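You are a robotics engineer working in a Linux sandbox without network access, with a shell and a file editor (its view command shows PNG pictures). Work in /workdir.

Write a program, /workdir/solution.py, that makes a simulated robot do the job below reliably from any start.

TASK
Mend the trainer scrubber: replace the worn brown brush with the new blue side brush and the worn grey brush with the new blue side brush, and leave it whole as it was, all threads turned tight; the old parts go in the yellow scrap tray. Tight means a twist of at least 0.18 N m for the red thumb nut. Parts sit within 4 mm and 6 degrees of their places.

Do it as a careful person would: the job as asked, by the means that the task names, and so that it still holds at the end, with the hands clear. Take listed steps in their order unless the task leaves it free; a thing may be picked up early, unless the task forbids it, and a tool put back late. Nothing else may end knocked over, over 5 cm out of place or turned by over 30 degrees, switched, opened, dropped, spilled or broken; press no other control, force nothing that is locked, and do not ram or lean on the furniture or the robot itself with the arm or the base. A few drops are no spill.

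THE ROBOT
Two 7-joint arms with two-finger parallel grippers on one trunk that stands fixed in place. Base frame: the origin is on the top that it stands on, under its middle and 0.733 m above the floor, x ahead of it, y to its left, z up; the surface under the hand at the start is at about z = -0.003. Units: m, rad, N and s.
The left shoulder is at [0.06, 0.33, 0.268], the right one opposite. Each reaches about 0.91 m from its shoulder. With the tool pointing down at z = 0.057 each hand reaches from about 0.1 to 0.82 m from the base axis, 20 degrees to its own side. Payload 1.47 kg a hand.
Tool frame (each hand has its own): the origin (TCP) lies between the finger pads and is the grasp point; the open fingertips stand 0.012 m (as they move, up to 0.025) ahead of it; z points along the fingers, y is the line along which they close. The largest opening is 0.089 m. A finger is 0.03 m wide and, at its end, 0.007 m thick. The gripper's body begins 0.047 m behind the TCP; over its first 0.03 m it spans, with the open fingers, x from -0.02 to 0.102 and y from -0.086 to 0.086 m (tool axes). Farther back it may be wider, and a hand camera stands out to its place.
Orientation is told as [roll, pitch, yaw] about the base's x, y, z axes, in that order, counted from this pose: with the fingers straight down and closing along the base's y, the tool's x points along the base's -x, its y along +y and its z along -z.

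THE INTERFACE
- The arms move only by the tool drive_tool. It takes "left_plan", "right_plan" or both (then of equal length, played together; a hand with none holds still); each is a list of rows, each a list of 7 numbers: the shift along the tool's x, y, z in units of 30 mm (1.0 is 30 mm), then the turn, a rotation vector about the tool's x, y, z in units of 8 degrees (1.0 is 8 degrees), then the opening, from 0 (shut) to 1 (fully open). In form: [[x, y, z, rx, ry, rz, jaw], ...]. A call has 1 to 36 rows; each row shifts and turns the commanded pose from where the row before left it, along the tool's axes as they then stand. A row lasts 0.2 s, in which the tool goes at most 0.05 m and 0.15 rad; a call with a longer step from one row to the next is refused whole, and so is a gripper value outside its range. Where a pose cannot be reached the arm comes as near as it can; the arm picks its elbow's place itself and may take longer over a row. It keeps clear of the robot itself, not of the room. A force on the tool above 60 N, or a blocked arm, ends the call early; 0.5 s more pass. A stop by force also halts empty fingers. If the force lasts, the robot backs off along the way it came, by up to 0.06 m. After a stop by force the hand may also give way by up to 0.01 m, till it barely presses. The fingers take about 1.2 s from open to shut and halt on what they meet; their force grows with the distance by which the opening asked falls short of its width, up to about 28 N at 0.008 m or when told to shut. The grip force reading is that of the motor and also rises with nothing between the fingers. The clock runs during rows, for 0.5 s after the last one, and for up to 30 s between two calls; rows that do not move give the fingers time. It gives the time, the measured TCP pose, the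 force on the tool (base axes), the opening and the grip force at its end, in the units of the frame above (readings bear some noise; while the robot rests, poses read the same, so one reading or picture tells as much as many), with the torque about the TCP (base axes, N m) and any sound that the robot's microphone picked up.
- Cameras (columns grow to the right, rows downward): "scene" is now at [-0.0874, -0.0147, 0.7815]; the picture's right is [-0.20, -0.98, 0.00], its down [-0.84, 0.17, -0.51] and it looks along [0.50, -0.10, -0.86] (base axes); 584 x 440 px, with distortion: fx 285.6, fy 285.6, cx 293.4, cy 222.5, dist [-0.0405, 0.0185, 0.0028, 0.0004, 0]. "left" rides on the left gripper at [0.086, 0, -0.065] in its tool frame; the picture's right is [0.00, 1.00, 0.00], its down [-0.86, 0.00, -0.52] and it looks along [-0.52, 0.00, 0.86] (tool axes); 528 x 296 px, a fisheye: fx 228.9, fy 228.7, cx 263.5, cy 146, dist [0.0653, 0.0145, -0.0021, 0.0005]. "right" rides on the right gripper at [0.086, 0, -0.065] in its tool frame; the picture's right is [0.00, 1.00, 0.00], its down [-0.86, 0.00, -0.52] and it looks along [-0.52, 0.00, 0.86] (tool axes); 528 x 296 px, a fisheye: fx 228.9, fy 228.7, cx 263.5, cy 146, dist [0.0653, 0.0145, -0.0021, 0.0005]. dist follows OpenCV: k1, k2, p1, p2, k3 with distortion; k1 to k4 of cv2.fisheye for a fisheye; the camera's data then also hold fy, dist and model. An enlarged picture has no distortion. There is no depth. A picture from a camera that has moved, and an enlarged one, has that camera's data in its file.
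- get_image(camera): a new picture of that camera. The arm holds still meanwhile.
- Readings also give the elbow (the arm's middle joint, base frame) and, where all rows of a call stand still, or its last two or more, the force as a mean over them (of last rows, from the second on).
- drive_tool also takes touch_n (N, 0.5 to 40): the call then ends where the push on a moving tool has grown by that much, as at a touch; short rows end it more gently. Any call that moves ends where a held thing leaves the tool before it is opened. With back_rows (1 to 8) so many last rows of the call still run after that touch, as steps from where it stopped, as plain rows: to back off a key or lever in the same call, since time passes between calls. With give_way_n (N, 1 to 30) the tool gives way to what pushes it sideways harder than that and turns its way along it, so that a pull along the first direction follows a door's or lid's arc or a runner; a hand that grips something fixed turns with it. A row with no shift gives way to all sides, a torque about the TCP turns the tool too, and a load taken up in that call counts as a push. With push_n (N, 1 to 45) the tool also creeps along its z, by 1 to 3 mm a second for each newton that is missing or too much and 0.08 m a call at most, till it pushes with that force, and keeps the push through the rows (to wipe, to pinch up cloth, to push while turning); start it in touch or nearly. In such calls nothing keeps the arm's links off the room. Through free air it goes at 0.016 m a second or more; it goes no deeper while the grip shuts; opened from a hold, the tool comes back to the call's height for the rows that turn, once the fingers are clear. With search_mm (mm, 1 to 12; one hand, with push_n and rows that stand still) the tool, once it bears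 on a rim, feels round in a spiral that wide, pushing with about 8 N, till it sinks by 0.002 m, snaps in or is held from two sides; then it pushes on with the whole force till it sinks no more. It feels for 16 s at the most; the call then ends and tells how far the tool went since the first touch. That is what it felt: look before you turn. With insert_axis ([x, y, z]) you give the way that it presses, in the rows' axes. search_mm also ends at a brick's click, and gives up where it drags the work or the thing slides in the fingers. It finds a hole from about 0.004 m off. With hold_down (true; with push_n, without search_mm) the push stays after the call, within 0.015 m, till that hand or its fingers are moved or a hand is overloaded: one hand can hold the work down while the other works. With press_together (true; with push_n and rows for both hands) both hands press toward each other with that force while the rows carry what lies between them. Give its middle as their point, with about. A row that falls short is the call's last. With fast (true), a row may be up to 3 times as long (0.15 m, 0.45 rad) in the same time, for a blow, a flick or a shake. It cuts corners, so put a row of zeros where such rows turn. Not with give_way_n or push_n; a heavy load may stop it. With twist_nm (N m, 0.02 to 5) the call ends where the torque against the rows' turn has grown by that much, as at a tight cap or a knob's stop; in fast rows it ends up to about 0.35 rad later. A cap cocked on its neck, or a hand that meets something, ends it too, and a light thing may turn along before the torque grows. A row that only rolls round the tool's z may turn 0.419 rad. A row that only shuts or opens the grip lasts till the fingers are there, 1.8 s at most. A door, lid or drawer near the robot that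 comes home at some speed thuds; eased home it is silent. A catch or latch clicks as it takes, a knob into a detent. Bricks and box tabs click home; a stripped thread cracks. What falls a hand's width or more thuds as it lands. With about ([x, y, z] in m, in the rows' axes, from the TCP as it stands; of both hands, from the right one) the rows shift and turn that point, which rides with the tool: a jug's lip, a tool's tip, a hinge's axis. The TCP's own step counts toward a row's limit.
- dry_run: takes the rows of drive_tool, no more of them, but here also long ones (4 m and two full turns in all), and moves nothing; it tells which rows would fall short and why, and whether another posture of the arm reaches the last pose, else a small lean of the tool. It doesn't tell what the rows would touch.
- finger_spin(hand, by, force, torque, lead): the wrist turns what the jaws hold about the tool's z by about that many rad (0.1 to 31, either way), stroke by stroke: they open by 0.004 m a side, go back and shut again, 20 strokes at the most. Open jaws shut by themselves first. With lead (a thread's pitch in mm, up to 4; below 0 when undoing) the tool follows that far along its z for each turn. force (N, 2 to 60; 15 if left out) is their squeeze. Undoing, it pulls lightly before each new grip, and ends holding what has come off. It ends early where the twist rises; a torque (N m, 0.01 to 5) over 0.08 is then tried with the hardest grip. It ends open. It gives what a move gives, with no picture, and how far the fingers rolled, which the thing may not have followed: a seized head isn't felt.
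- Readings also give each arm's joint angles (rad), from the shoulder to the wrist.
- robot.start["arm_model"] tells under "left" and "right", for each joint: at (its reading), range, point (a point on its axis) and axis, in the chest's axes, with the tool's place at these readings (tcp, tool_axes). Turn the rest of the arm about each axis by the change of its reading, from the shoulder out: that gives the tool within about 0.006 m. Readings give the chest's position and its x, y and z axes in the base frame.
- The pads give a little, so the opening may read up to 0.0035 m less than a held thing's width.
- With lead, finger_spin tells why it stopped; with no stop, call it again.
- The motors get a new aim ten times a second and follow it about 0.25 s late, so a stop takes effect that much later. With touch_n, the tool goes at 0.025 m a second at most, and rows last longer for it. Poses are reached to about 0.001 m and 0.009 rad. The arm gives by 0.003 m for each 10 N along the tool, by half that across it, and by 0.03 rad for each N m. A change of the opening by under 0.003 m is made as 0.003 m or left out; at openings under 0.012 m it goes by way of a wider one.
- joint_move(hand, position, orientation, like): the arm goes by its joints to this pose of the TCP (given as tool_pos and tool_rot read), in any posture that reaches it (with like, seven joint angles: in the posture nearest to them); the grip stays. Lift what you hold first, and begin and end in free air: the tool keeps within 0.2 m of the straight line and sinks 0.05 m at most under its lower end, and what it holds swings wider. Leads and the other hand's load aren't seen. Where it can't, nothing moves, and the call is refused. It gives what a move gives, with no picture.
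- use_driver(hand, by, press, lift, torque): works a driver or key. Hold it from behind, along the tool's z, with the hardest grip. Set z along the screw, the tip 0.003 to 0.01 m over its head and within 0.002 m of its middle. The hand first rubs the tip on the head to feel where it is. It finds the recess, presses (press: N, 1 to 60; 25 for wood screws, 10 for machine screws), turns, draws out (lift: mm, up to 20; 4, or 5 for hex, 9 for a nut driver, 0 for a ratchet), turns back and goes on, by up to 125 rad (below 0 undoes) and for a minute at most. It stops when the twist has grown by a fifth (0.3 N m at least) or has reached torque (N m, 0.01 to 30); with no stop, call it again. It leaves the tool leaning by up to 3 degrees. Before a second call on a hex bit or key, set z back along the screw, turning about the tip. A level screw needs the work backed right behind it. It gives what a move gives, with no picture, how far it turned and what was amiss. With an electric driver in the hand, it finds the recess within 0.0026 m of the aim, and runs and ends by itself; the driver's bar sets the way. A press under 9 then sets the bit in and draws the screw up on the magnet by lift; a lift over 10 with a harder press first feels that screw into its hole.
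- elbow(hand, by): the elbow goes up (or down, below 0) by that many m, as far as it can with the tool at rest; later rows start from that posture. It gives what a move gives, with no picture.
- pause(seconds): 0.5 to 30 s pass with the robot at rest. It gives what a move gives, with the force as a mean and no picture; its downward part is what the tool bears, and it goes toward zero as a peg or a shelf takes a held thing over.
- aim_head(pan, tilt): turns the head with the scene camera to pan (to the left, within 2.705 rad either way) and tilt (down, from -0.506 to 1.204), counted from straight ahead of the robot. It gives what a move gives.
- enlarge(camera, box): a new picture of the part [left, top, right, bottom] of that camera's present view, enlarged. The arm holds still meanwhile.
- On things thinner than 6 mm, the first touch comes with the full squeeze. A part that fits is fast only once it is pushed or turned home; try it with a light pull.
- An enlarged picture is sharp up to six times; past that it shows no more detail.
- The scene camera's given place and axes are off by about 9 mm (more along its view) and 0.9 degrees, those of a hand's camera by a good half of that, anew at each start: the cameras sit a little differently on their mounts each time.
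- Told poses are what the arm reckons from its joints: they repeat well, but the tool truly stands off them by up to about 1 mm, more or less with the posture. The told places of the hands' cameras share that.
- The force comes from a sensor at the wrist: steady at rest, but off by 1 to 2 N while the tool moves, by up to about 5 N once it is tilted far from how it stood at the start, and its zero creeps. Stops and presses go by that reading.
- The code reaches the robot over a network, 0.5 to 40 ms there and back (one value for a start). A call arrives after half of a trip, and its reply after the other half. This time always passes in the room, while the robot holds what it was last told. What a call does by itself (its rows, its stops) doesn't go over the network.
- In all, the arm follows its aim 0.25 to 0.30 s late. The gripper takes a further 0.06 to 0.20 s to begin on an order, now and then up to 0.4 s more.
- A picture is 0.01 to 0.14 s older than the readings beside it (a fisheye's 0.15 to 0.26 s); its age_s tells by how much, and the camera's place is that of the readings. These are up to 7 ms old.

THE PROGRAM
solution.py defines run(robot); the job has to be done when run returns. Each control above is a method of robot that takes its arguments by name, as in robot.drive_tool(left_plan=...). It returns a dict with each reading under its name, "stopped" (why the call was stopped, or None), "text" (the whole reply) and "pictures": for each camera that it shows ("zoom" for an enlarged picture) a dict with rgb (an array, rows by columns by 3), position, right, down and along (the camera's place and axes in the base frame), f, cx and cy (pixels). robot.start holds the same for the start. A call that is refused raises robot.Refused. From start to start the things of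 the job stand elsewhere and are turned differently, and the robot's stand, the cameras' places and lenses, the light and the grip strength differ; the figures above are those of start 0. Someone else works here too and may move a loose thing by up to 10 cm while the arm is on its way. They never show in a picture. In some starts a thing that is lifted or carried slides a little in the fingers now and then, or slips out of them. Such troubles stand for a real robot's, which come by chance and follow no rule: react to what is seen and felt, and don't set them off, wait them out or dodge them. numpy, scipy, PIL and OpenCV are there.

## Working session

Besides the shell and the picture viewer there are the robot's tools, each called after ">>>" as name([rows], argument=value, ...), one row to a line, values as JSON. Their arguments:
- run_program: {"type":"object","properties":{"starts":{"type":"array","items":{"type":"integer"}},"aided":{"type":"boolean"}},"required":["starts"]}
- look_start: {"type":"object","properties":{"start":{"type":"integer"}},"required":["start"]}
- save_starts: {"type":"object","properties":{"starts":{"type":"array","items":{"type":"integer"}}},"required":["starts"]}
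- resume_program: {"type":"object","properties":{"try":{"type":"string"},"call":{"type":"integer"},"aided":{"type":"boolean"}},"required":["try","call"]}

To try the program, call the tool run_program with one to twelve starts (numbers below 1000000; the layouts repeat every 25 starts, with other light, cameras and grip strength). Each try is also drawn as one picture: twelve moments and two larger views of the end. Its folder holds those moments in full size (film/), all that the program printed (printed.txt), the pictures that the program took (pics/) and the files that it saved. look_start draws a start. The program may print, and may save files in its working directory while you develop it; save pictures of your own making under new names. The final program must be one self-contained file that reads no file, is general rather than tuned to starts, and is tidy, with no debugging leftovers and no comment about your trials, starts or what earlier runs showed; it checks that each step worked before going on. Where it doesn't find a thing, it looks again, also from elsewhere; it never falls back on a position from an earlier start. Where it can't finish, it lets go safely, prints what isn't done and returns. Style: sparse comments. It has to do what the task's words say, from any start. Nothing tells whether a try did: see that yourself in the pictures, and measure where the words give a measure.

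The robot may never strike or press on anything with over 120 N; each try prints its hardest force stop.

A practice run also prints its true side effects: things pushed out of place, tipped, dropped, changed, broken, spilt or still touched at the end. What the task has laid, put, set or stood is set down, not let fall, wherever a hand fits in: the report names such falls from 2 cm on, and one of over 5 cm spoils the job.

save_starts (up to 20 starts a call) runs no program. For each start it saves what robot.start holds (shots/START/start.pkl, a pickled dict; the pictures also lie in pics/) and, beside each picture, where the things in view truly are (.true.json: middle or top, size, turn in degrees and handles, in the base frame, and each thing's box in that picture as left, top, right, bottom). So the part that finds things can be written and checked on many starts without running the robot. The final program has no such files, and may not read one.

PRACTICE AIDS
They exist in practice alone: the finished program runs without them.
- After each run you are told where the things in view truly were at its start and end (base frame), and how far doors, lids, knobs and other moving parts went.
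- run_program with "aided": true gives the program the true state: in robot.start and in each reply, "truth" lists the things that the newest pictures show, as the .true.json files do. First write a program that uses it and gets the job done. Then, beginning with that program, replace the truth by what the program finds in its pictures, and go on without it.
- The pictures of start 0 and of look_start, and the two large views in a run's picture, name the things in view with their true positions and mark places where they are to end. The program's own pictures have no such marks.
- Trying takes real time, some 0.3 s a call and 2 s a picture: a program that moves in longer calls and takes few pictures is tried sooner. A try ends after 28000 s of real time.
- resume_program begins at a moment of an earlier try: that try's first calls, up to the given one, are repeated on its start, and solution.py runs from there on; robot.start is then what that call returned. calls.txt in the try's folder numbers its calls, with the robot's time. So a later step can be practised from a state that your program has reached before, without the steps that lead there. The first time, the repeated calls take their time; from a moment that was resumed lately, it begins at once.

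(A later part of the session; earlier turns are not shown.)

View /workdir/pics/m.png

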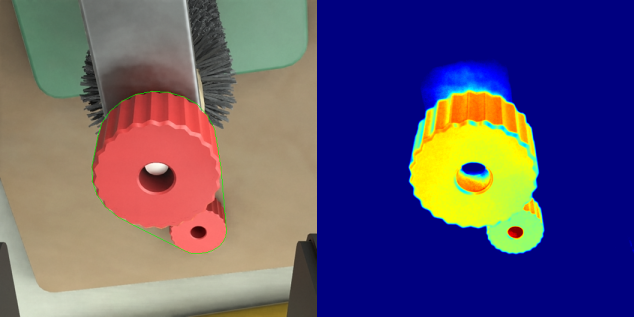

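```bash
cd /workdir && wc -l src/*.py && cat src/10_geom.py src/20_arm.py
```

```text
  126 src/10_geom.py
  195 src/20_arm.py
  125 src/30_view.py
   47 src/35_stereo.py
  109 src/40_colour.py
  135 src/45_edges.py
  195 src/50_world.py
  373 src/60_lookout.py
  280 src/70_handler.py
  152 src/80_job.py
 1737 total
"""Mends the trainer scrubber: nuts and tie bar off, brushes changed, bar and nuts back on."""
import contextlib
import itertools

import cv2
import numpy as np
from scipy.optimize import least_squares
from scipy.spatial import ConvexHull, cKDTree
from scipy.spatial.transform import Rotation

UP = np.array([0.0, 0.0, 1.0])
DOWN = np.diag([-1.0, 1.0, -1.0])
SPAN = 0.0888

# Sizes of the parts. Heights on the scrubber count from its underside.
NUT_R, NUT_H = 0.016, 0.017
PITCH, THREAD = 0.00125, 0.0075
BAR = np.array([0.184, 0.026, 0.015])
BRUSH_R, WORN_R, BRUSH_H = 0.028, 0.025, 0.101
HUB_R, BORE_R, HOLE_R = 0.014, 0.007, 0.005
PLATE, MAT = np.array([0.22, 0.13, 0.018]), np.array([0.07, 0.12, 0.09])
ROD_X, SHOULDER_Z, STUD_Z = 0.072, 0.121, 0.149
SEAT_Z = SHOULDER_Z + BAR[2]
TRAY = np.array([0.14, 0.2, 0.04])
BOARD = np.array([0.52, 0.23, 0.012])


class Trouble(Exception):
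    """A step did not work."""


# ---------------------------------------------------------------- geometry

def unit(v):
    v = np.asarray(v, float)
    return v / np.maximum(np.linalg.norm(v, axis=-1, keepdims=True), 1e-12)


def norm(v):
    return np.linalg.norm(v, axis=-1)


def wrap(a):
    return (a + np.pi) % (2 * np.pi) - np.pi


def rot(vector):
    return Rotation.from_rotvec(vector).as_matrix()


def rotvec(matrix):
    return Rotation.from_matrix(matrix).as_rotvec()


def rot_z(angle):
    return rot(np.multiply.outer(angle, UP))


def swing(a, b):
    """The shortest rotation that takes direction a to direction b."""
    c = np.cross(a, b)
    if norm(c) < 1e-9:
        c = np.cross(a, [1.0, 0.1, 0.0]) * 1e-9
    return rot(unit(c) * np.arctan2(norm(c), np.dot(a, b)))


def angle_between(a, b):
    return np.arccos(np.clip(np.sum(unit(a) * unit(b), -1), -1, 1))


def pose(p=(0, 0, 0), R=np.eye(3)):
    p, R = np.asarray(p, float), np.asarray(R, float)
    T = np.zeros(np.broadcast_shapes(p.shape[:-1], R.shape[:-2]) + (4, 4))
    T[..., :3, :3], T[..., :3, 3], T[..., 3, 3] = R, p, 1
    return T


def inv(T):
    return np.linalg.inv(T)


def shifted(T, d):
    return pose(T[..., :3, 3] + d, T[..., :3, :3])


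def nudged(T, d):
    return T @ pose(d[:3], rot(d[3:]))


def apply(T, points):
    points = np.asarray(points, float)
    if points.ndim == 1:
        return T[..., :3, :3] @ points + T[..., :3, 3]
    return points @ np.swapaxes(T[..., :3, :3], -1, -2) + T[..., None, :3, 3]


def line(A, B, step, turn=0.13):
    """Poses after A up to B."""
    d, r = B[:3, 3] - A[:3, 3], rotvec(A[:3, :3].T @ B[:3, :3])
    n = int(max(1, np.ceil(norm(d) / step), np.ceil(norm(r) / turn)))
    s = np.arange(1, n + 1)[:, None] / n
    return pose(A[:3, 3] + s * d, A[:3, :3] @ rot(s * r))


def ring(radius, z, n=32):
    a = np.arange(n) * 2 * np.pi / n
    return np.c_[radius * np.cos(a), radius * np.sin(a), np.full(n, z)]


def rounded_rect(size, corner, z, n=32):
    r = ring(corner, z, n) @ rot_z(np.pi / n)
    r[:, :2] += np.sign(r[:, :2]) * (np.asarray(size[:2]) / 2 - corner)
    return r


def box_distance(points, T, size):
    d = np.abs((points - T[:3, 3]) @ T[:3, :3]) - np.asarray(size) / 2
    return norm(np.maximum(d, 0)) + np.minimum(d.max(-1), 0)


def cylinder_distance(points, T, radius, height):
    q = (points - T[:3, 3]) @ T[:3, :3]
    d = np.stack([norm(q[..., :2]) - radius, np.abs(q[..., 2]) - height / 2], -1)
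    return norm(np.maximum(d, 0)) + np.minimum(d.max(-1), 0)


# ---------------------------------------------------------------- arms

def tip_ahead(width):
    """How far the fingertips stand ahead of the TCP; the fingers swing on parallel links."""
    return 0.055 * np.sqrt(1 - ((width / 2 - 0.009) / 0.055) ** 2) - 0.030


def hand_balls(width):
    """Balls (x, y, z, radius) that cover the fingers, and balls that cover the rest of the hand."""
    h, t = width / 2, tip_ahead(width)
    fingers, body = [], [(0.086, 0, -0.070, 0.026), (0.06, 0, -0.105, 0.016), (0, 0, -0.072, 0.026),
                         (0, 0, -0.15, 0.046), (0, 0, -0.195, 0.048), (0, 0, -0.247, 0.06)]
    for s in (-1, 1):
        for x in (-0.0105, 0.0105):
            fingers += [(x, s * (h + 0.0035), t - 0.005, 0.005), (x * 0.7, s * (h + 0.007), t - 0.025, 0.008)]
        body += [(0, s * (h + 0.014), t - 0.048, 0.014), (0, s * (h + 0.026), t - 0.062, 0.017),
                 (0, s * (h / 2 + 0.031), t - 0.085, 0.02), (0, s * 0.028, -0.075, 0.026),
                 (0, s * 0.016, -0.11, 0.039)]
    return np.array(fingers), np.array(body)


class Kinematics:
    def __init__(self, model, chest):
        self.at, self.range = np.array(model["at"]), np.array(model["range"])
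        self.point = apply(chest, model["point"])
        self.axis = unit(np.array(model["axis"]) @ chest[:3, :3].T)
        self.cross = [np.cross(np.eye(3), a) for a in self.axis]
        self.tool = chest @ pose(model["tcp"], rot(rotvec(np.array(model["tool_axes"]).T)))
        self.shoulder = self.point[0]

    def forward(self, q):
        """Tool poses, joint points and joint axes for rows of joint angles."""
        d = (q - self.at)[:, :, None, None]
        R, t = np.tile(np.eye(3), (len(q), 1, 1)), np.zeros((len(q), 3))
        points, axes = [], []
        for i, K in enumerate(self.cross):
            points.append(R @ self.point[i] + t)
            axes.append(R @ self.axis[i])
            R = R @ (np.eye(3) + np.sin(d[:, i]) * K + (1 - np.cos(d[:, i])) * (K @ K))
            t = points[-1] - R @ self.point[i]
        return pose(t, R) @ self.tool, np.stack(points, 1), np.stack(axes, 1)

    def inverse(self, T):
        """Elbow-up joint angles, joint points, and by how much the arm could still stretch."""
        wrist = T[:, :3, 3] - 0.247 * T[:, :3, 2] - self.shoulder
        q = np.tile([0, -0.3, 0, 1.7, 0, 1.5, 0.0], (len(T), 1))
        q[:, 0] = np.arctan2(wrist[:, 1], wrist[:, 0]) * self.axis[0, 2]
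        free, live = [0, 1, 3, 4, 5], np.flatnonzero(norm(wrist) < 0.73)
        solved = np.zeros(len(T), bool)
        for _ in range(30):
            if not len(live):
                break
            F, points, axes = self.forward(q[live])
            z, goal = F[:, :3, 2], T[live, :3, 2]
            error = np.c_[T[live, :3, 3] - 0.2 * goal - (F[:, :3, 3] - 0.2 * z), 0.2 * (goal - z)]
            lever = (F[:, :3, 3] - 0.2 * z)[:, None] - points
            J = np.concatenate([np.cross(axes, lever), 0.2 * np.cross(axes, z[:, None])], 2)[:, free]
            dq = np.linalg.solve(J @ J.transpose(0, 2, 1) + 1e-4 * np.eye(5), J @ error[..., None])[..., 0]
            q[np.ix_(live, free)] += dq / np.maximum(1, np.abs(dq).max(1, keepdims=True) / 0.4)
            done = norm(error) < 5e-4
            solved[live[done]] = True
            live = live[~done]
        F, points, axes = self.forward(q)
        x, goal = F[:, :3, 0], T[:, :3, 0]
        q[:, 6] = np.arctan2(np.sum(np.cross(x, goal) * axes[:, 6], 1), np.sum(x * goal, 1))
        solved &= np.all(((q > self.range[:, 0] + 0.04) & (q < self.range[:, 1] - 0.04))[:, :6], 1)
        longest = norm(self.point[3] - self.shoulder) + norm(self.point[4] - self.point[3])
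        return q, points, np.where(solved, longest - norm(points[:, 4] - self.shoulder), -1.0)


def link_balls(points):
    """Balls along the upper arm and the forearm, from the joint points."""
    spec = [(1, 2, 0.5, 0.07), (2, 3, 0.5, 0.08), (3, 4, 0.25, 0.065), (3, 4, 0.5, 0.06),
            (3, 4, 0.75, 0.06), (3, 4, 1.0, 0.07)]
    centres = np.stack([points[:, a] * (1 - s) + points[:, b] * s for a, b, s, _ in spec], 1)
    return centres, np.array([r for *_, r in spec])


class Link:
    """The robot's controls, with the newest readings kept."""

    def __init__(self, robot):
        self.robot, self.state, self.at_rest = robot, dict(robot.start), True

    def __call__(self, control, **arguments):
        try:
            reply = getattr(self.robot, control)(**arguments)
        except self.robot.Refused as refusal:
            raise Trouble(f"{control} was refused: {refusal}")
        if "clock" in reply:
            self.state = {k: v for k, v in self.state.items() if "mean force" not in k} | reply
        self.at_rest = control in ("pause", "get_image", "enlarge")
        return reply

    def settle(self):
        if not self.at_rest:
            self("pause", seconds=0.6)


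class Arm:
    def __init__(self, link, name):
        self.link, self.name = link, name
        state = link.state
        chest = pose(state["chest position"], np.array(state["chest axes"]).T)
        self.kin = Kinematics(state["arm_model"][name], chest)
        self.side = np.sign(self.kin.shoulder[1])
        self.aim, self.jaw = self.pose, min(self.width, SPAN)
        self.load, self.rest_heading = None, 0.0
        self.camera = Camera(link, name, self)

    def read(self, key):
        return self.link.state[f"{self.name}_{key}"]

    @property
    def pose(self):
        return pose(self.read("tool_pos"), Rotation.from_euler("xyz", self.read("tool_rot")).as_matrix() @ DOWN)

    @property
    def width(self):
        return self.read("gripper_width")

    @property
    def joints(self):
        return np.array(self.read("joint angles"))

    @property
    def force(self):
        return np.array(self.link.state.get(f"{self.name}_mean force", self.read("contact_force")))

    @property
    def torque(self):
        return np.array(self.read("ft_torque"))

    def rows(self, poses):
        steps = inv(np.concatenate([self.aim[None], poses[:-1]])) @ poses
        rows = np.c_[steps[:, :3, 3] / 0.03, np.degrees(rotvec(steps[:, :3, :3])) / 8]
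        return [row + [float(self.jaw / SPAN)] for row in rows.round(6).tolist()]

    def follow(self, poses, **options):
        """Drives through the poses; gives the reason if the arm was stopped."""
        poses = np.asarray(poses)
        for i in range(0, len(poses), 36):
            part = poses[i:i + 36]
            stopped = self.link("drive_tool", **{f"{self.name}_plan": self.rows(part)}, **options)["stopped"]
            yielded = stopped or "push_n" in options or "give_way_n" in options
            self.aim = self.pose if yielded else part[-1].copy()
            if stopped and "left the tool" in stopped:
                raise Trouble(f"a part slipped out of the {self.name} hand")
            if stopped:
                return stopped
            if norm(self.pose[:3, 3] - self.aim[:3, 3]) > 0.015:
                self.aim = self.pose
                raise Trouble(f"the {self.name} arm fell short of its goal")
        return None

    def move(self, T, step=0.03, rest=0, **options):
        return self.follow(np.concatenate([line(self.aim, T, step), np.tile(T, (rest, 1, 1))]), **options)

    def shift(self, d, step=0.03, **options):
        return self.move(shifted(self.aim, d), step, **options)

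    def roll(self, angle, advance=0.0, turn=0.4, **options):
        s = np.linspace(0, 1, int(np.ceil(abs(angle) / turn)) + 1)[1:]
        if len(s):
            return self.follow(self.aim @ pose(np.outer(s, UP) * advance, rot_z(s * angle)), **options)

    def home_in(self, T, within=0.0005, tries=3):
        """Takes out what the arm is off by, in free air."""
        for _ in range(tries):
            off = inv(self.pose) @ T
            if norm(off[:3, 3]) < within and norm(rotvec(off[:3, :3])) < 14 * within:
                break
            self.aim = self.pose
            self.move(T)

    def wind(self, wrist):
        """Rolls until the wrist joint reads that angle."""
        self.roll(self.joints[6] - wrist)

    def heading(self, point):
        return np.arctan2(*(point - self.kin.shoulder)[1::-1])

    def above(self, point, wrist=0.0):
        """The pose with the fingers straight down and the wrist joint at about that angle."""
        return pose(point, rot_z(self.heading(point) + np.pi + wrist) @ DOWN)

    def rest(self):
        self.link.settle()
        return self.force

    def set_jaw(self, width):
        self.jaw = float(np.clip(width, 0, SPAN))
        return self.follow([self.aim])
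```

```bash
cd /workdir && cat src/50_world.py src/60_lookout.py
```

```text
# ---------------------------------------------------------------- the work place

class Thing:
    """T is the pose of its middle, or of the underside for base and board; rod is -1, 1, or 0 if loose."""

    def __init__(self, kind, name, T=None, rod=0):
        self.kind, self.name, self.T, self.rod = kind, name, T, rod
        self.radius = {"nut": NUT_R, "new": BRUSH_R, "worn": WORN_R, "bar": BAR[1] / 2}.get(kind, 0.006)
        self.height = {"nut": NUT_H, "bar": BAR[2], "rod": STUD_Z, "tray": TRAY[2]}.get(kind, BRUSH_H)
        self.lost_at, self.to_turn = None, 0.0

    @property
    def at(self):
        return self.T[:3, 3]

    @property
    def top(self):
        return apply(self.T, UP * self.height / 2)

    @property
    def upright(self):
        return self.T[2, 2] > 0.9

    def distance(self, points):
        if self.kind == "base":
            return np.minimum(box_distance(points, self.T, PLATE * [1, 1, 2]), box_distance(points, self.T, MAT))
        if self.kind == "tray":
            return np.maximum(box_distance(points, self.T, TRAY),
                              -box_distance(points, self.T @ pose(UP * 0.484), [*TRAY[:2] - 0.006, 1.0]))
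        if self.kind in ("bar", "board"):
            return box_distance(points, self.T, BAR if self.kind == "bar" else BOARD * [1, 1, 2])
        return cylinder_distance(points, self.T, self.radius, self.height)

    def balls(self):
        if self.kind == "bar":
            return np.array([(x, 0, 0, 0.014) for x in np.linspace(-0.08, 0.08, 9)])
        if self.kind == "nut":
            return np.array([(0, 0, 0, NUT_R)])
        return np.array([(0, 0, z, self.radius + 0.002) for z in (-0.028, 0, 0.025)])


class Planner:
    """Knows what stands where, and finds poses and ways that keep clear of it."""

    def __init__(self, link):
        self.link = link
        self.arms = [Arm(link, "left"), Arm(link, "right")]
        self.things, self.table, self.clutter = [], -0.004, None
        self.board = Thing("board", "work board")

    def other(self, arm):
        return self.arms[arm is self.arms[0]]

    def parking(self, arm):
        turn = rot_z(arm.rest_heading)
        return pose(arm.kin.shoulder + turn @ [0.37, 0, 0.2], turn @ rot_z(np.pi) @ DOWN)

    def headroom(self, points):
        d = points[..., 2] - self.table
        return d if self.board.T is None else np.minimum(d, self.board.distance(points))

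    def distance(self, points, ignore=()):
        held = [a.load[0] for a in self.arms if a.load]
        mast = np.multiply.outer(np.interp(points[..., 2], [0.25, 0.7], [0, -0.16]), [1, 0])
        d = norm(points[..., :2] - mast) - 0.05
        for thing in self.things:
            if thing not in ignore and thing not in held and thing.T is not None:
                d = np.minimum(d, thing.distance(points))
        if self.clutter is not None:
            d = np.minimum(d, self.clutter.query(points, distance_upper_bound=0.2)[0] - 0.015)
        for arm in self.arms:
            d = np.minimum(d, cylinder_distance(points, pose(arm.kin.shoulder * [1, 1, 0]), 0.075, 0.3))
        return d

    def distance_to_arms(self, arm, points, other_parked):
        other = self.other(arm)
        T = self.parking(other) if other_parked else other.pose
        joints = other.kin.inverse(T[None])[1] if other_parked else other.kin.forward(other.joints[None])[1]
        centres, radii = link_balls(joints)
        hand = np.vstack(hand_balls(0.03 if other_parked else other.width))
        centres = np.vstack([centres[0], apply(T, hand[:, :3]), other.kin.shoulder])
        return (norm(points[..., None, :] - centres) - np.r_[radii, hand[:, 3], 0.11]).min(-1) - 0.02

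    def judge(self, arm, poses, width, load=None, ignore=(), on_the_way=False):
        """Joint angles, stretch to spare and clearance for each pose; below zero where out of reach."""
        q, joints, spare = arm.kin.inverse(poses)
        room, ok = np.full(len(poses), -1.0), spare > 0.004
        if ok.any():
            fingers, body = hand_balls(width)
            balls = [fingers - [0, 0, 0, 0.008], body]
            if load:
                carried = load[0].balls()
                balls.append(np.c_[apply(load[1], carried[:, :3]), carried[:, 3]])
            balls = np.vstack(balls)
            hand, (links, radii) = apply(poses[ok], balls[:, :3]), link_balls(joints[ok])
            points = np.concatenate([hand, links], 1)
            radii = np.r_[balls[:, 3], radii]
            d = np.minimum(self.distance(points, ignore), self.distance_to_arms(arm, points, not on_the_way)) - radii
            floor = (self.headroom(points) - radii) * (1 if on_the_way else 3)
            own = cylinder_distance(hand, pose(arm.kin.shoulder), 0.09, 0.24) - balls[:, 3]
            room[ok] = np.min([d.min(1), floor.min(1), own.min(1)], 0)
        return q, spare, room

    def merit(self, arm, poses, width, load=None, ignore=()):
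        """Above zero for poses that can be taken up, and 1 for those with ample room and reach."""
        q, spare, room = self.judge(arm, poses.reshape(-1, 4, 4), width, load, ignore)
        stretch = norm((apply(poses.reshape(-1, 4, 4), -0.247 * UP) - arm.kin.shoulder)[:, :2])
        terms = [(room - 0.006) / 0.025, (spare - 0.004) / 0.02, (2.8 - np.abs(q[:, 6])) / 0.5,
                 (np.abs(q[:, 5]) - 0.05) / 0.3, (stretch - 0.1) / 0.22]
        terms = np.minimum(terms, 1)
        return np.where(terms.min(0) > 0, 0.5 * (terms.min(0) + terms.mean(0)), -1).reshape(poses.shape[:-2])

    def sweep(self, arm, A, B, extra_turn, straight, step):
        """Poses from A to B, on a straight line or round the shoulder."""
        def split(T):
            d, z = T[:3, 3] - arm.kin.shoulder, T[:3, 2]
            heading, lean = np.arctan2(d[1], d[0]), swing(-UP, z)
            spin = rotvec(lean.T @ T[:3, :3] @ DOWN)[2]
            return np.r_[heading, norm(d[:2]), d[2], spin, rotvec(lean) @ rot_z(heading)]

        def poses_at(s):
            v = a + s[:, None] * (b - a)
            p = arm.kin.shoulder + np.c_[v[:, 1] * np.cos(v[:, 0]), v[:, 1] * np.sin(v[:, 0]), v[:, 2]]
            if straight:
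                p = A[:3, 3] + s[:, None] * (B[:3, 3] - A[:3, 3])
            return pose(p, rot((rot_z(v[:, 0]) @ v[:, 4:, None])[..., 0]) @ rot_z(v[:, 3]) @ DOWN)

        a, b = split(A), split(B)
        turn = wrap(b[3] - a[3])
        b[3] = a[3] + turn - extra_turn * 2 * np.pi * (1 if turn >= 0 else -1)
        fine = poses_at(np.linspace(0, 1, 21))
        steps = inv(fine[:-1]) @ fine[1:]
        n = int(np.ceil(20 * max(norm(steps[:, :3, 3]).max() / step, norm(rotvec(steps[:, :3, :3])).max() / 0.14)))
        return poses_at(np.linspace(0, 1, max(n, 1) + 1)[1:])

    def raised(self, arm, T, height):
        """The pose lifted to that height, and drawn toward the shoulder as far as reach demands."""
        if height <= T[2, 3]:
            return T
        rise = height - T[2, 3]
        inward = unit((arm.kin.shoulder - T[:3, 3]) * [1, 1, 0])
        options = shifted(T, UP * rise + np.outer([0, 0.25, 0.5, 0.8, 1.2], inward * rise))
        return options[np.argmax(arm.kin.inverse(options)[2] > 0.008)]

    def route(self, arm, goal):
        start, step = arm.aim, 0.025 if arm.load else 0.04

        def judge(poses):
            return self.judge(arm, poses, arm.width, arm.load, on_the_way=True)

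        ends = judge(np.array([start, goal]))[2]
        ends = np.clip(ends, -0.03, 0.03) - 0.004
        low, best = min(start[2, 3], goal[2, 3]), (-0.02, None)
        for height in low + np.array([0, 0.03, 0.06, 0.1, 0.14, 0.18, 0.23, 0.3, 0.38]):
            A, B = self.raised(arm, start, height), self.raised(arm, goal, height)
            up = line(start, A, step) if A is not start else np.empty((0, 4, 4))
            down = line(B, goal, step) if B is not goal else np.empty((0, 4, 4))
            for extra_turn, straight in itertools.product((0, 1), (True, False)):
                across = self.sweep(arm, A, B, extra_turn, straight, step)
                poses = np.concatenate([up, across, down])
                q, _, room = judge(poses)
                wrist = np.abs(np.unwrap(np.r_[arm.joints[6], q[:, 6]]))
                if wrist[-1] > np.pi or wrist.max() > max(3.0, wrist[:2].max() + 0.1):
                    continue
                need = np.minimum(ends[0] + 0.4 * norm(across[:, :3, 3] - start[:3, 3]),
                                  ends[1] + 0.4 * norm(across[:, :3, 3] - goal[:3, 3]))
                need = np.r_[[ends[0]] * len(up), np.minimum(need, 0.026), [ends[1]] * len(down)]
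                margin = (room - need).min()
                if margin >= 0:
                    return poses
                best = max(best, (margin, poses), key=lambda option: option[0])
        if best[1] is None:
            raise Trouble(f"no clear way for the {arm.name} arm")
        return best[1]

    def travel(self, arm, goal, within=0.0015):
        other = self.other(arm)
        if norm(goal[:3, 3] - self.parking(arm)[:3, 3]) > 0.01:
            self.park(other)
        stopped = arm.follow(self.route(arm, goal))
        if stopped:
            raise Trouble(f"the {arm.name} arm was stopped on its way: {stopped}")
        sag = arm.kin.inverse(goal[None])[1][0, 3] - arm.read("elbow")
        if norm(sag) > 0.07 and sag[2] > 0.005:
            self.link("elbow", hand=arm.name, by=float(sag[2] + 0.02))
        arm.home_in(goal, within)

    def is_parked(self, arm):
        return norm(arm.pose[:3, 3] - self.parking(arm)[:3, 3]) < 0.02

    def park(self, arm):
        if not self.is_parked(arm):
            self.travel(arm, self.parking(arm), 0.005)


# ---------------------------------------------------------------- finding things

class Lookout(Planner):
    """Finds the parts and keeps track of them."""

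    def __init__(self, link):
        super().__init__(link)
        self.scene, self.overviews, self.inspector = Camera(link, "scene"), [], None
        self.base, self.tray = Thing("base", "scrubber"), Thing("tray", "scrap tray")
        self.bar = Thing("bar", "tie bar", rod=1)
        self.rods = {rod: Thing("rod", "rod", rod=rod) for rod in (-1, 1)}
        self.nuts = [Thing("nut", "first thumb nut", rod=-1), Thing("nut", "second thumb nut", rod=1)]
        self.worn = [Thing("worn", "worn brown brush", rod=-1), Thing("worn", "worn grey brush", rod=1)]
        self.new = [Thing("new", "first blue brush"), Thing("new", "second blue brush")]
        self.things = [self.base, self.tray, self.bar, *self.rods.values(), *self.nuts, *self.worn, *self.new]

    def seat(self, thing, rod):
        """The part's pose when it sits in its place on that rod."""
        foot = {"nut": SEAT_Z, "bar": SHOULDER_Z, "rod": 0}.get(thing.kind, PLATE[2])
        return self.base.T @ pose([0 if thing is self.bar else rod * ROD_X, 0, foot + thing.height / 2])

    def set_base(self, T):
        self.base.T, self.table = T, T[2, 3] - BOARD[2]
        for thing in self.things:
            if thing.rod:
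                thing.T = self.seat(thing, thing.rod)

    def level(self, point):
        """The height of the board or the table under the point."""
        on_board = np.all(np.abs(apply(inv(self.board.T), point)[..., :2]) < BOARD[:2] / 2, -1)
        return self.table + BOARD[2] * on_board

    def gaze(self, point):
        d = point - self.scene.expect().eye
        self.link("aim_head", pan=float(np.clip(np.arctan2(d[1], max(d[0], 0.05)), -1.5, 1.5)),
                  tilt=float(np.clip(np.arctan2(-d[2], norm(d[:2])), 0, 1.2)))
        return self.scene.wide()

    def head_sweep(self):
        for arm in self.arms:
            self.park(arm)
        return [self.gaze(rot_z(pan) @ [0.4, 0, 0]) for pan in (0.9, -0.9, 0)]

    def fly_over(self):
        """Pictures from both hands at three places high over the table."""
        def move_both(goals):
            ways = [line(arm.aim, goal, 0.04) for arm, goal in zip(self.arms, goals)]
            rows = np.arange(max(map(len, ways)))
            plans = {f"{arm.name}_plan": arm.rows(way[np.minimum(rows, len(way) - 1)])
                     for arm, way in zip(self.arms, ways)}
            if self.link("drive_tool", **plans)["stopped"]:
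                raise Trouble("the arms were stopped while looking round")
            for arm, goal in zip(self.arms, goals):
                arm.aim = goal

        turns = [rot([0, 0.22, 0]) @ rot_z(0.2 * arm.side) @ DOWN for arm in self.arms]
        move_both([pose([*arm.aim[:2, 3], 0.47], R) for arm, R in zip(self.arms, turns)])
        shots = []
        for x, y in (0.34, 0.17), (0.29, 0.245), (0.25, 0.17):
            move_both([pose([x, y * arm.side, 0.53], R) for arm, R in zip(self.arms, turns)])
            shots.append([arm.camera.wide() for arm in self.arms])
        return dict(zip(self.arms, zip(*shots)))

    def map_clutter(self, points):
        """Keeps those points that belong to no known thing as things to stay clear of."""
        self.clutter = None
        points = solid(points[(points[:, 2] > self.table + 0.045) & (self.distance(points) > 0.04)])
        self.clutter = cKDTree(points) if len(points) else None

    def survey(self):
        shots = self.fly_over()
        points = np.vstack([stereo_points(views, arm.pose) for arm, views in shots.items()])
        self.overviews = [view for views in shots.values() for view in views]
        self.map_clutter(points)
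        if not (self.find_scrubber(self.overviews + [self.scene.expect()]) or self.find_scrubber(self.head_sweep())):
            raise Trouble("the scrubber was not found")
        self.map_clutter(points)
        for arm in self.arms:
            self.choose_rest(arm)
        for arm in self.arms:
            self.calibrate(arm)
            for view in shots[arm]:
                view.T = view.told @ arm.camera.mount
        self.inspect(arm)
        self.set_base(shifted(self.base.T, UP * (self.feel(arm, self.bar.T @ pose(UP * BAR[2] / 2)) - self.bar.top[2])))
        self.tell_ends(self.inspect(arm))
        self.park(arm)
        self.calibrate_scene()
        for thing in (self.tray, *self.new):
            self.search(thing, self.overviews)
        self.map_clutter(points)

    def find_scrubber(self, views):
        found = [scrubber_sighting(view, self.table + BOARD[2]) for view in views]
        likely, T = max(found, key=lambda option: option[0])
        if likely > 0.3:
            if self.base.T is not None and T[:3, 0] @ self.base.T[:3, 0] < 0:
                T = T @ pose(R=rot_z(np.pi))
            self.set_base(T)
        return likely > 0.3

    def choose_rest(self, arm):
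        """An idle hand waits over the strip that the work is laid out on, away from the walls."""
        def aside(point):
            return abs(apply(inv(self.base.T), point)[1])

        headings = -arm.side * np.linspace(0, 0.6, 7)
        limit = max(aside(arm.kin.shoulder) + 0.06, 0.32)
        arm.rest_heading = min(headings, key=lambda h: max(aside(arm.kin.shoulder + rot_z(h) @ [0.37, 0, 0]), limit))

    def sight_nut(self, camera, near):
        """A close picture of the standing nut near that point, and where its middle seems to be."""
        view = camera.zoom(near, 0.04)
        for _, T in sightings(view, "nut", near[2] - NUT_H / 2):
            T = edge_search(view, nut_edges, [pose(T[:3, 3])], 0.005, 0.0005)
            T, score = edge_fit(view, nut_edges, T, [0.01, 0.01, 0.01, 0, 0, 0])
            if score > 0.35 and norm(T[:3, 3] - near) < 0.045:
                return view, T[:3, 3]
        raise Trouble("a thumb nut was not where it was expected")

    def calibrate(self, arm):
        """Feels how high the nearer nut stands, and learns from pictures of it how the hand's camera sits."""
        nut = min(self.nuts, key=lambda nut: abs(norm((nut.at - arm.kin.shoulder)[:2]) - 0.42))
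        arm.jaw = SPAN
        self.travel(arm, arm.above(nut.at + UP * 0.12, -1.6))
        found = sightings(arm.camera.wide(), "nut", nut.at[2] - NUT_H / 2, nut.at)
        centre = min((T[:3, 3] for _, T in found), key=lambda p: norm(p - nut.at), default=nut.at)
        sights = []
        for wrist, *offset in ((-1.6, 0, 0, 0.055), (1.54, 0, 0, 0.055), (1.2, 0.05, 0.08, 0.075),
                               (0, 0.02, 0, 0.16), (-0.8, 0.03, -0.08, 0.075)):
            options = arm.above(centre, wrist + np.array([0, 0.6, -0.6] if offset[0] else [0])) @ pose(-np.array(offset))
            self.travel(arm, options[np.argmax(np.minimum(self.merit(arm, options, SPAN), 0.7))])
            sights.append(self.sight_nut(arm.camera, centre))
        centre = (sights[0][1] + sights[1][1]) / 2
        centre[2] = self.feel(arm, pose(centre + UP * NUT_H / 2)) - NUT_H / 2
        centre += arm.camera.calibrate([(*sight, centre) for sight in sights], 0.02)
        self.set_base(shifted(self.base.T, centre - nut.at))

    def feel(self, arm, top):
        """Touches the top with the fingertips; gives its height."""
        arm.jaw = 0.014
        options = top @ pose(UP * (tip_ahead(arm.jaw) + 0.018), rot_z([0, np.pi]) @ DOWN)
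        self.travel(arm, options[np.argmin(np.abs(arm.kin.inverse(options)[0][:, 6]))], 0.001)
        if not arm.shift(-UP * 0.04, 0.0016, touch_n=3.5):
            raise Trouble("the hand touched nothing where it should")
        arm.rest()
        height = arm.pose[2, 3] - tip_ahead(arm.width)
        arm.shift(UP * 0.04)
        return height

    def calibrate_scene(self):
        view, sights = self.gaze(self.base.at), []
        for nut in self.nuts:
            with contextlib.suppress(Trouble):
                sights.append((*self.sight_nut(self.scene, nut.at), nut.at))
        self.scene.calibrate(sights, 0)
        view.T = view.told @ self.scene.mount
        self.overviews.append(view)
        under = shifted(self.base.T, -UP * BOARD[2]) @ pose(R=rot_z(np.linspace(-0.1, 0.1, 11)))
        self.board.T = edge_search(view, lambda eye: slab_edges(eye, BOARD), under, 0.04, 0.002)

    def tell_ends(self, view):
        """Turns the base's axes so that the brown brush is on the first rod."""
        def brownness(brush):
            bristles = np.vstack([ring(0.02, z, 24) for z in (0, 0.015, 0.03)])
            bristles = bristles[bristles[:, 1] * np.sign(apply(inv(brush.T), view.eye)[1]) > 0.016]
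            r, _, b = sample(view.rgb, view.project(apply(brush.T, bristles))).mean(0)
            return r / b

        if brownness(self.worn[0]) < brownness(self.worn[1]):
            self.set_base(self.base.T @ pose(R=rot_z(np.pi)))

    def scrubber_edges(self, eye):
        plate = slab_edges(eye)
        edges = [plate[plate[:, 1] * eye[1] > 0]]
        for thing in self.things:
            covered = {"rod": any(nut.rod == thing.rod for nut in self.nuts), "new": self.bar.rod, "worn": self.bar.rod}
            if thing.rod and not covered.get(thing.kind):
                offset = apply(inv(self.base.T), self.seat(thing, thing.rod)[:3, 3])
                edges.append(EDGES[thing.kind](eye - offset) + np.r_[offset, 0, 0, 0])
        return np.vstack(edges)

    def inspect(self, arm):
        """Measures where the scrubber stands now."""
        for _ in range(3):
            options = np.array([self.base.T @ pose([x, 0, STUD_Z], rot_z(yaw) @ DOWN) @ pose([-0.02, 0, -0.085])
                                for x in (0, -0.04, 0.04) for yaw in (-1.57, 1.57, -1.1, 1.1, -2.0, 2.0)])
            arm.jaw = SPAN
            self.travel(arm, options[np.argmax(self.merit(arm, options, SPAN) - 0.02 * (np.arange(len(options)) // 2))])
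            view = arm.camera.zoom(self.base.at + UP * 0.06, 0.14)
            turned = self.base.T @ pose(R=rot_z(np.linspace(-0.1, 0.1, 15)))
            T = edge_search(view, self.scrubber_edges, turned, 0.02, 0.001)
            T, score = edge_fit(view, self.scrubber_edges, T, [0.01, 0.01, 0, 0, 0, 0.05])
            if score > 0.3:
                self.set_base(T)
                self.refine_base(arm)
                self.inspector = arm
                return view
            self.find_scrubber(self.head_sweep())
        raise Trouble("the scrubber was not made out")

    def refine_base(self, arm):
        """Goes by the studs, or by the nuts that hide them."""
        with contextlib.suppress(Trouble):
            ends = []
            for rod in self.rods:
                nut = next((nut for nut in self.nuts if nut.rod == rod), None)
                ends.append(self.sight_nut(arm.camera, nut.at)[1] if nut else self.sight_stud(arm, rod))
            d, centre = ends[1] - ends[0], np.mean(ends, 0)
            if abs(norm(d[:2]) - 2 * ROD_X) < 0.002:
                self.set_base(pose([*centre[:2], self.base.at[2]], rot_z(np.arctan2(d[1], d[0]))))

    def sight_stud(self, arm, rod):
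        view = arm.camera.zoom(self.rods[rod].top, 0.03)
        T = edge_search(view, stud_edges, [self.rods[rod].T], 0.0025, 0.0003)
        T, score = edge_fit(view, stud_edges, T, [0.002, 0.002, 0, 0, 0, 0], 0.0006)
        if score < 0.35:
            raise Trouble("a stud was not where it was expected")
        return T[:3, 3]

    def look_at(self, point, distance):
        """Brings the hand that gets there best to where its camera sees the point."""
        options = []
        for arm, lean in itertools.product(self.arms, (0, 0.3, 0.6, 0.9)):
            outward = rot(rot_z(arm.heading(point)) @ [0, -lean, 0])
            wrists = np.linspace(-2.4, 2.4, 7)
            poses = pose(point, outward @ arm.above(point, wrists)[:, :3, :3]) @ pose([0, 0, -distance])
            merit = self.merit(arm, poses, SPAN)
            worth = merit - 0.4 * lean - 0.02 * np.abs(wrists) - 0.2 * norm(arm.pose[:3, 3] - point)
            options += [(w, arm, T) for w, T in zip(worth[merit > 0], poses[merit > 0])]
        if not options:
            raise Trouble("no hand gets near enough to look")
        _, arm, T = max(options, key=lambda option: option[0])
        arm.jaw = SPAN
        self.travel(arm, T, 0.005)
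        return arm

    def is_another(self, thing, point):
        return any(t is not thing and t.kind == thing.kind and t.T is not None and norm(t.at - point) < 1.3 * t.radius
                   for t in self.things)

    def suspects(self, thing, views):
        """Where the pictures agree that such a part may be, the likeliest place first."""
        found = [s for view in views for s in sightings(view, thing.kind, self.table + 0.006 * (thing is not self.tray))]
        found = [(1 / (1 + (misfit / 0.002) ** 2), T) for misfit, T in found if not self.is_another(thing, T[:3, 3])]
        while found:
            T = max(found, key=lambda s: s[0] + sum(w for w, T in found if norm(T[:3, 3] - s[1][:3, 3]) < 0.02))[1]
            found = [s for s in found if norm(s[1][:3, 3] - T[:3, 3]) > 0.05]
            yield T

    def search(self, thing, views=()):
        """Looks closely wherever the part may be, until it is found."""
        def guesses():
            if last is not None:
                yield last
            if thing.lost_at is not None:
                yield shifted(last, (thing.lost_at - last[:3, 3]) * [1, 1, 0])
            if thing.kind in COLOUR:
                yield from itertools.islice(self.suspects(thing, views), 3)
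                yield from itertools.islice(self.suspects(thing, self.head_sweep()), 3)
            for x, y in (-0.25, 0), (0.25, 0), (0, -0.18), (0, 0.12), (-0.3, -0.2), (0.3, -0.2):
                yield self.base.T @ pose([x, y, 0.02])

        last = thing.T
        for guess in guesses():
            thing.T = last
            with contextlib.suppress(Trouble):
                spot = np.r_[guess[:2, 3], self.table + 0.04]
                near_scrubber = self.base.distance(spot) < 0.1
                arm = self.look_at(spot, 0.22 if near_scrubber or thing.kind in ("bar", "tray") else 0.17)
                thing.T = guess
                if self.measure(arm, thing):
                    thing.lost_at = None
                    return
        thing.T = last
        raise Trouble(f"the {thing.name} was not found")

    def measure(self, arm, thing):
        """Updates the part's pose from the hand's camera; tells whether it was seen."""
        if thing is self.tray:
            return self.measure_tray(arm.camera.wide())
        for T in self.candidates(arm, thing):
            T = self.close_fit(arm, thing, T) if T[2, 2] > 0.9 else self.lying_fit(arm, thing, T)
            if T is not None and not self.is_another(thing, T[:3, 3]):
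                thing.T, thing.rod = T, self.rod_through(thing, T)
                return True
        return False

    def rod_through(self, thing, T):
        for rod in self.rods:
            off = inv(self.seat(thing, rod)) @ T
            in_line = abs(off[0, 0] if thing is self.bar else off[2, 2]) > 0.99 and norm(off[:2, 3]) < 0.004
            if in_line and T[2, 3] - thing.height / 2 < self.base.at[2] + STUD_Z - 0.002:
                return rod
        return 0

    def candidates(self, arm, thing):
        """Rough poses for the part, the likeliest first."""
        if thing.kind in COLOUR:
            level = thing.at[2] - thing.height / 2 if thing.rod else self.level(thing.at)
            found = sightings(arm.camera.wide(), thing.kind, level, thing.at)
            found = [T for _, T in found if not self.is_another(thing, T[:3, 3])]
            found.sort(key=lambda T: norm(T[:3, 3] - thing.at))
            yield from [T for T in found[:1] if norm(T[:3, 3] - thing.at) < 0.02] + [thing.T] + found[:3]
            return
        yield thing.T
        view = arm.camera.wide()
        turns = rot_z(np.arange(0, np.pi, 0.035) if thing is self.bar else [0])
        for level in self.table + np.array([BOARD[2], 0.002]):
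            poses = pose([*thing.at[:2], level + thing.height / 2], turns)
            yield edge_search(view, EDGES[thing.kind], poses, 0.12, 0.003 if thing is self.bar else 0.0015)

    def close_fit(self, arm, thing, T):
        shape, is_bar = EDGES[thing.kind], thing is self.bar
        top = apply(T, UP * thing.height / 2)
        view = arm.camera.zoom(top, 0.115 if is_bar else 0.04)
        depths = np.outer([0, -0.004, 0.004, -0.008, 0.008], (top - view.eye) / abs((top - view.eye)[2]))
        poses = T @ pose(R=rot_z(np.linspace(-0.06, 0.06, 9))) if is_bar else shifted(T, depths)
        T = edge_search(view, shape, poses, 0.008 if is_bar else 0.01, 0.0008 if is_bar else 0.0006)
        tilt = 0.02 * (shape is hub_edges)
        T, score = edge_fit(view, shape, T, [0.01, 0.01, 0.01, tilt, tilt, 0.03 * is_bar])
        return T if score > 0.42 else None

    def lying_fit(self, arm, thing, T):
        view = arm.camera.zoom(T[:3, 3], thing.height / 2 + 0.035)
        found = sightings(view, thing.kind, self.level(T[:3, 3]), T[:3, 3])
        if not found or found[0][0] > 0.004 or found[0][1][2, 2] > 0.9:
            return None
        T = found[0][1]
        if thing.kind == "nut":
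            return T
        ends, scores = T @ pose(R=rot([[0, 0, 0], [np.pi, 0, 0]])) @ pose(UP * 0.002), []
        for end in ends:
            along = end @ pose(np.outer(np.linspace(-0.006, 0.006, 13), UP))
            hub = edge_search(view, hub_side_edges, along, [0, 0.004], 0.0008)
            scores.append(edge_fit(view, hub_side_edges, hub, [0.002, 0.002, 0.002, 0, 0, 0])[1])
        return ends[np.argmax(scores)]

    def measure_tray(self, view):
        level = self.table + TRAY[2] / 2
        hulls = [h for h in blobs(view, "yellow", 60) if norm(view.on_level(middle(h), level) - self.tray.at) < 0.22]
        if not hulls:
            return False
        hull, R = np.vstack(hulls), self.tray.T[:3, :3]
        guesses = [pose([*self.tray.at[:2], level], R), *pose(view.on_level(middle(hull), level), rot_z([0, -0.6, 0.6]) @ R)]
        fits = [outline_fit(view, hull, BODY["tray"], guess, [0.03, 0.03, 0, 0.3]) for guess in guesses]
        T, misfit = fits[np.argmin([misfit for _, misfit in fits] - np.array([0.001, 0, 0, 0]))]
        if misfit < 0.012:
            self.tray.T = T
        return misfit < 0.012

    def measure_load(self, arm):
        """Looks how the part sits in the fingers now."""
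        thing, held = arm.load
        self.check_grip(arm, thing)
        if thing.kind != "nut" and held[2, 2] > -0.95:
            return False
        shape, T, is_bar = EDGES[thing.kind], arm.pose @ held, thing is self.bar
        view = arm.camera.wide() if is_bar else arm.camera.zoom(apply(T, UP * (thing.height / 2 - 0.006)), 0.038)
        pitches = rot(np.outer([0, -0.04, 0.04, -0.08, 0.08] if is_bar else [0], arm.pose[:3, 1]))
        poses = [pose(T[:3, 3] - UP * slid, R @ T[:3, :3])
                 for slid in np.arange(-0.0015, min(thing.height, 0.028), 0.0015) for R in pitches]
        T = edge_search(view, shape, poses, [0.01, 0.001], 0.0007)
        T, score = edge_fit(view, shape, T, [0.01, 0.001, 0.01, 0.004, 0.03, 0.005 * is_bar])
        if score > 0.35:
            arm.load = thing, inv(arm.pose) @ T
        return score > 0.35

    def check_grip(self, arm, thing):
        if not -0.0045 < arm.width - 2 * thing.radius < 0.003:
            raise Trouble(f"the {thing.name} is not in the fingers as it should be")
```

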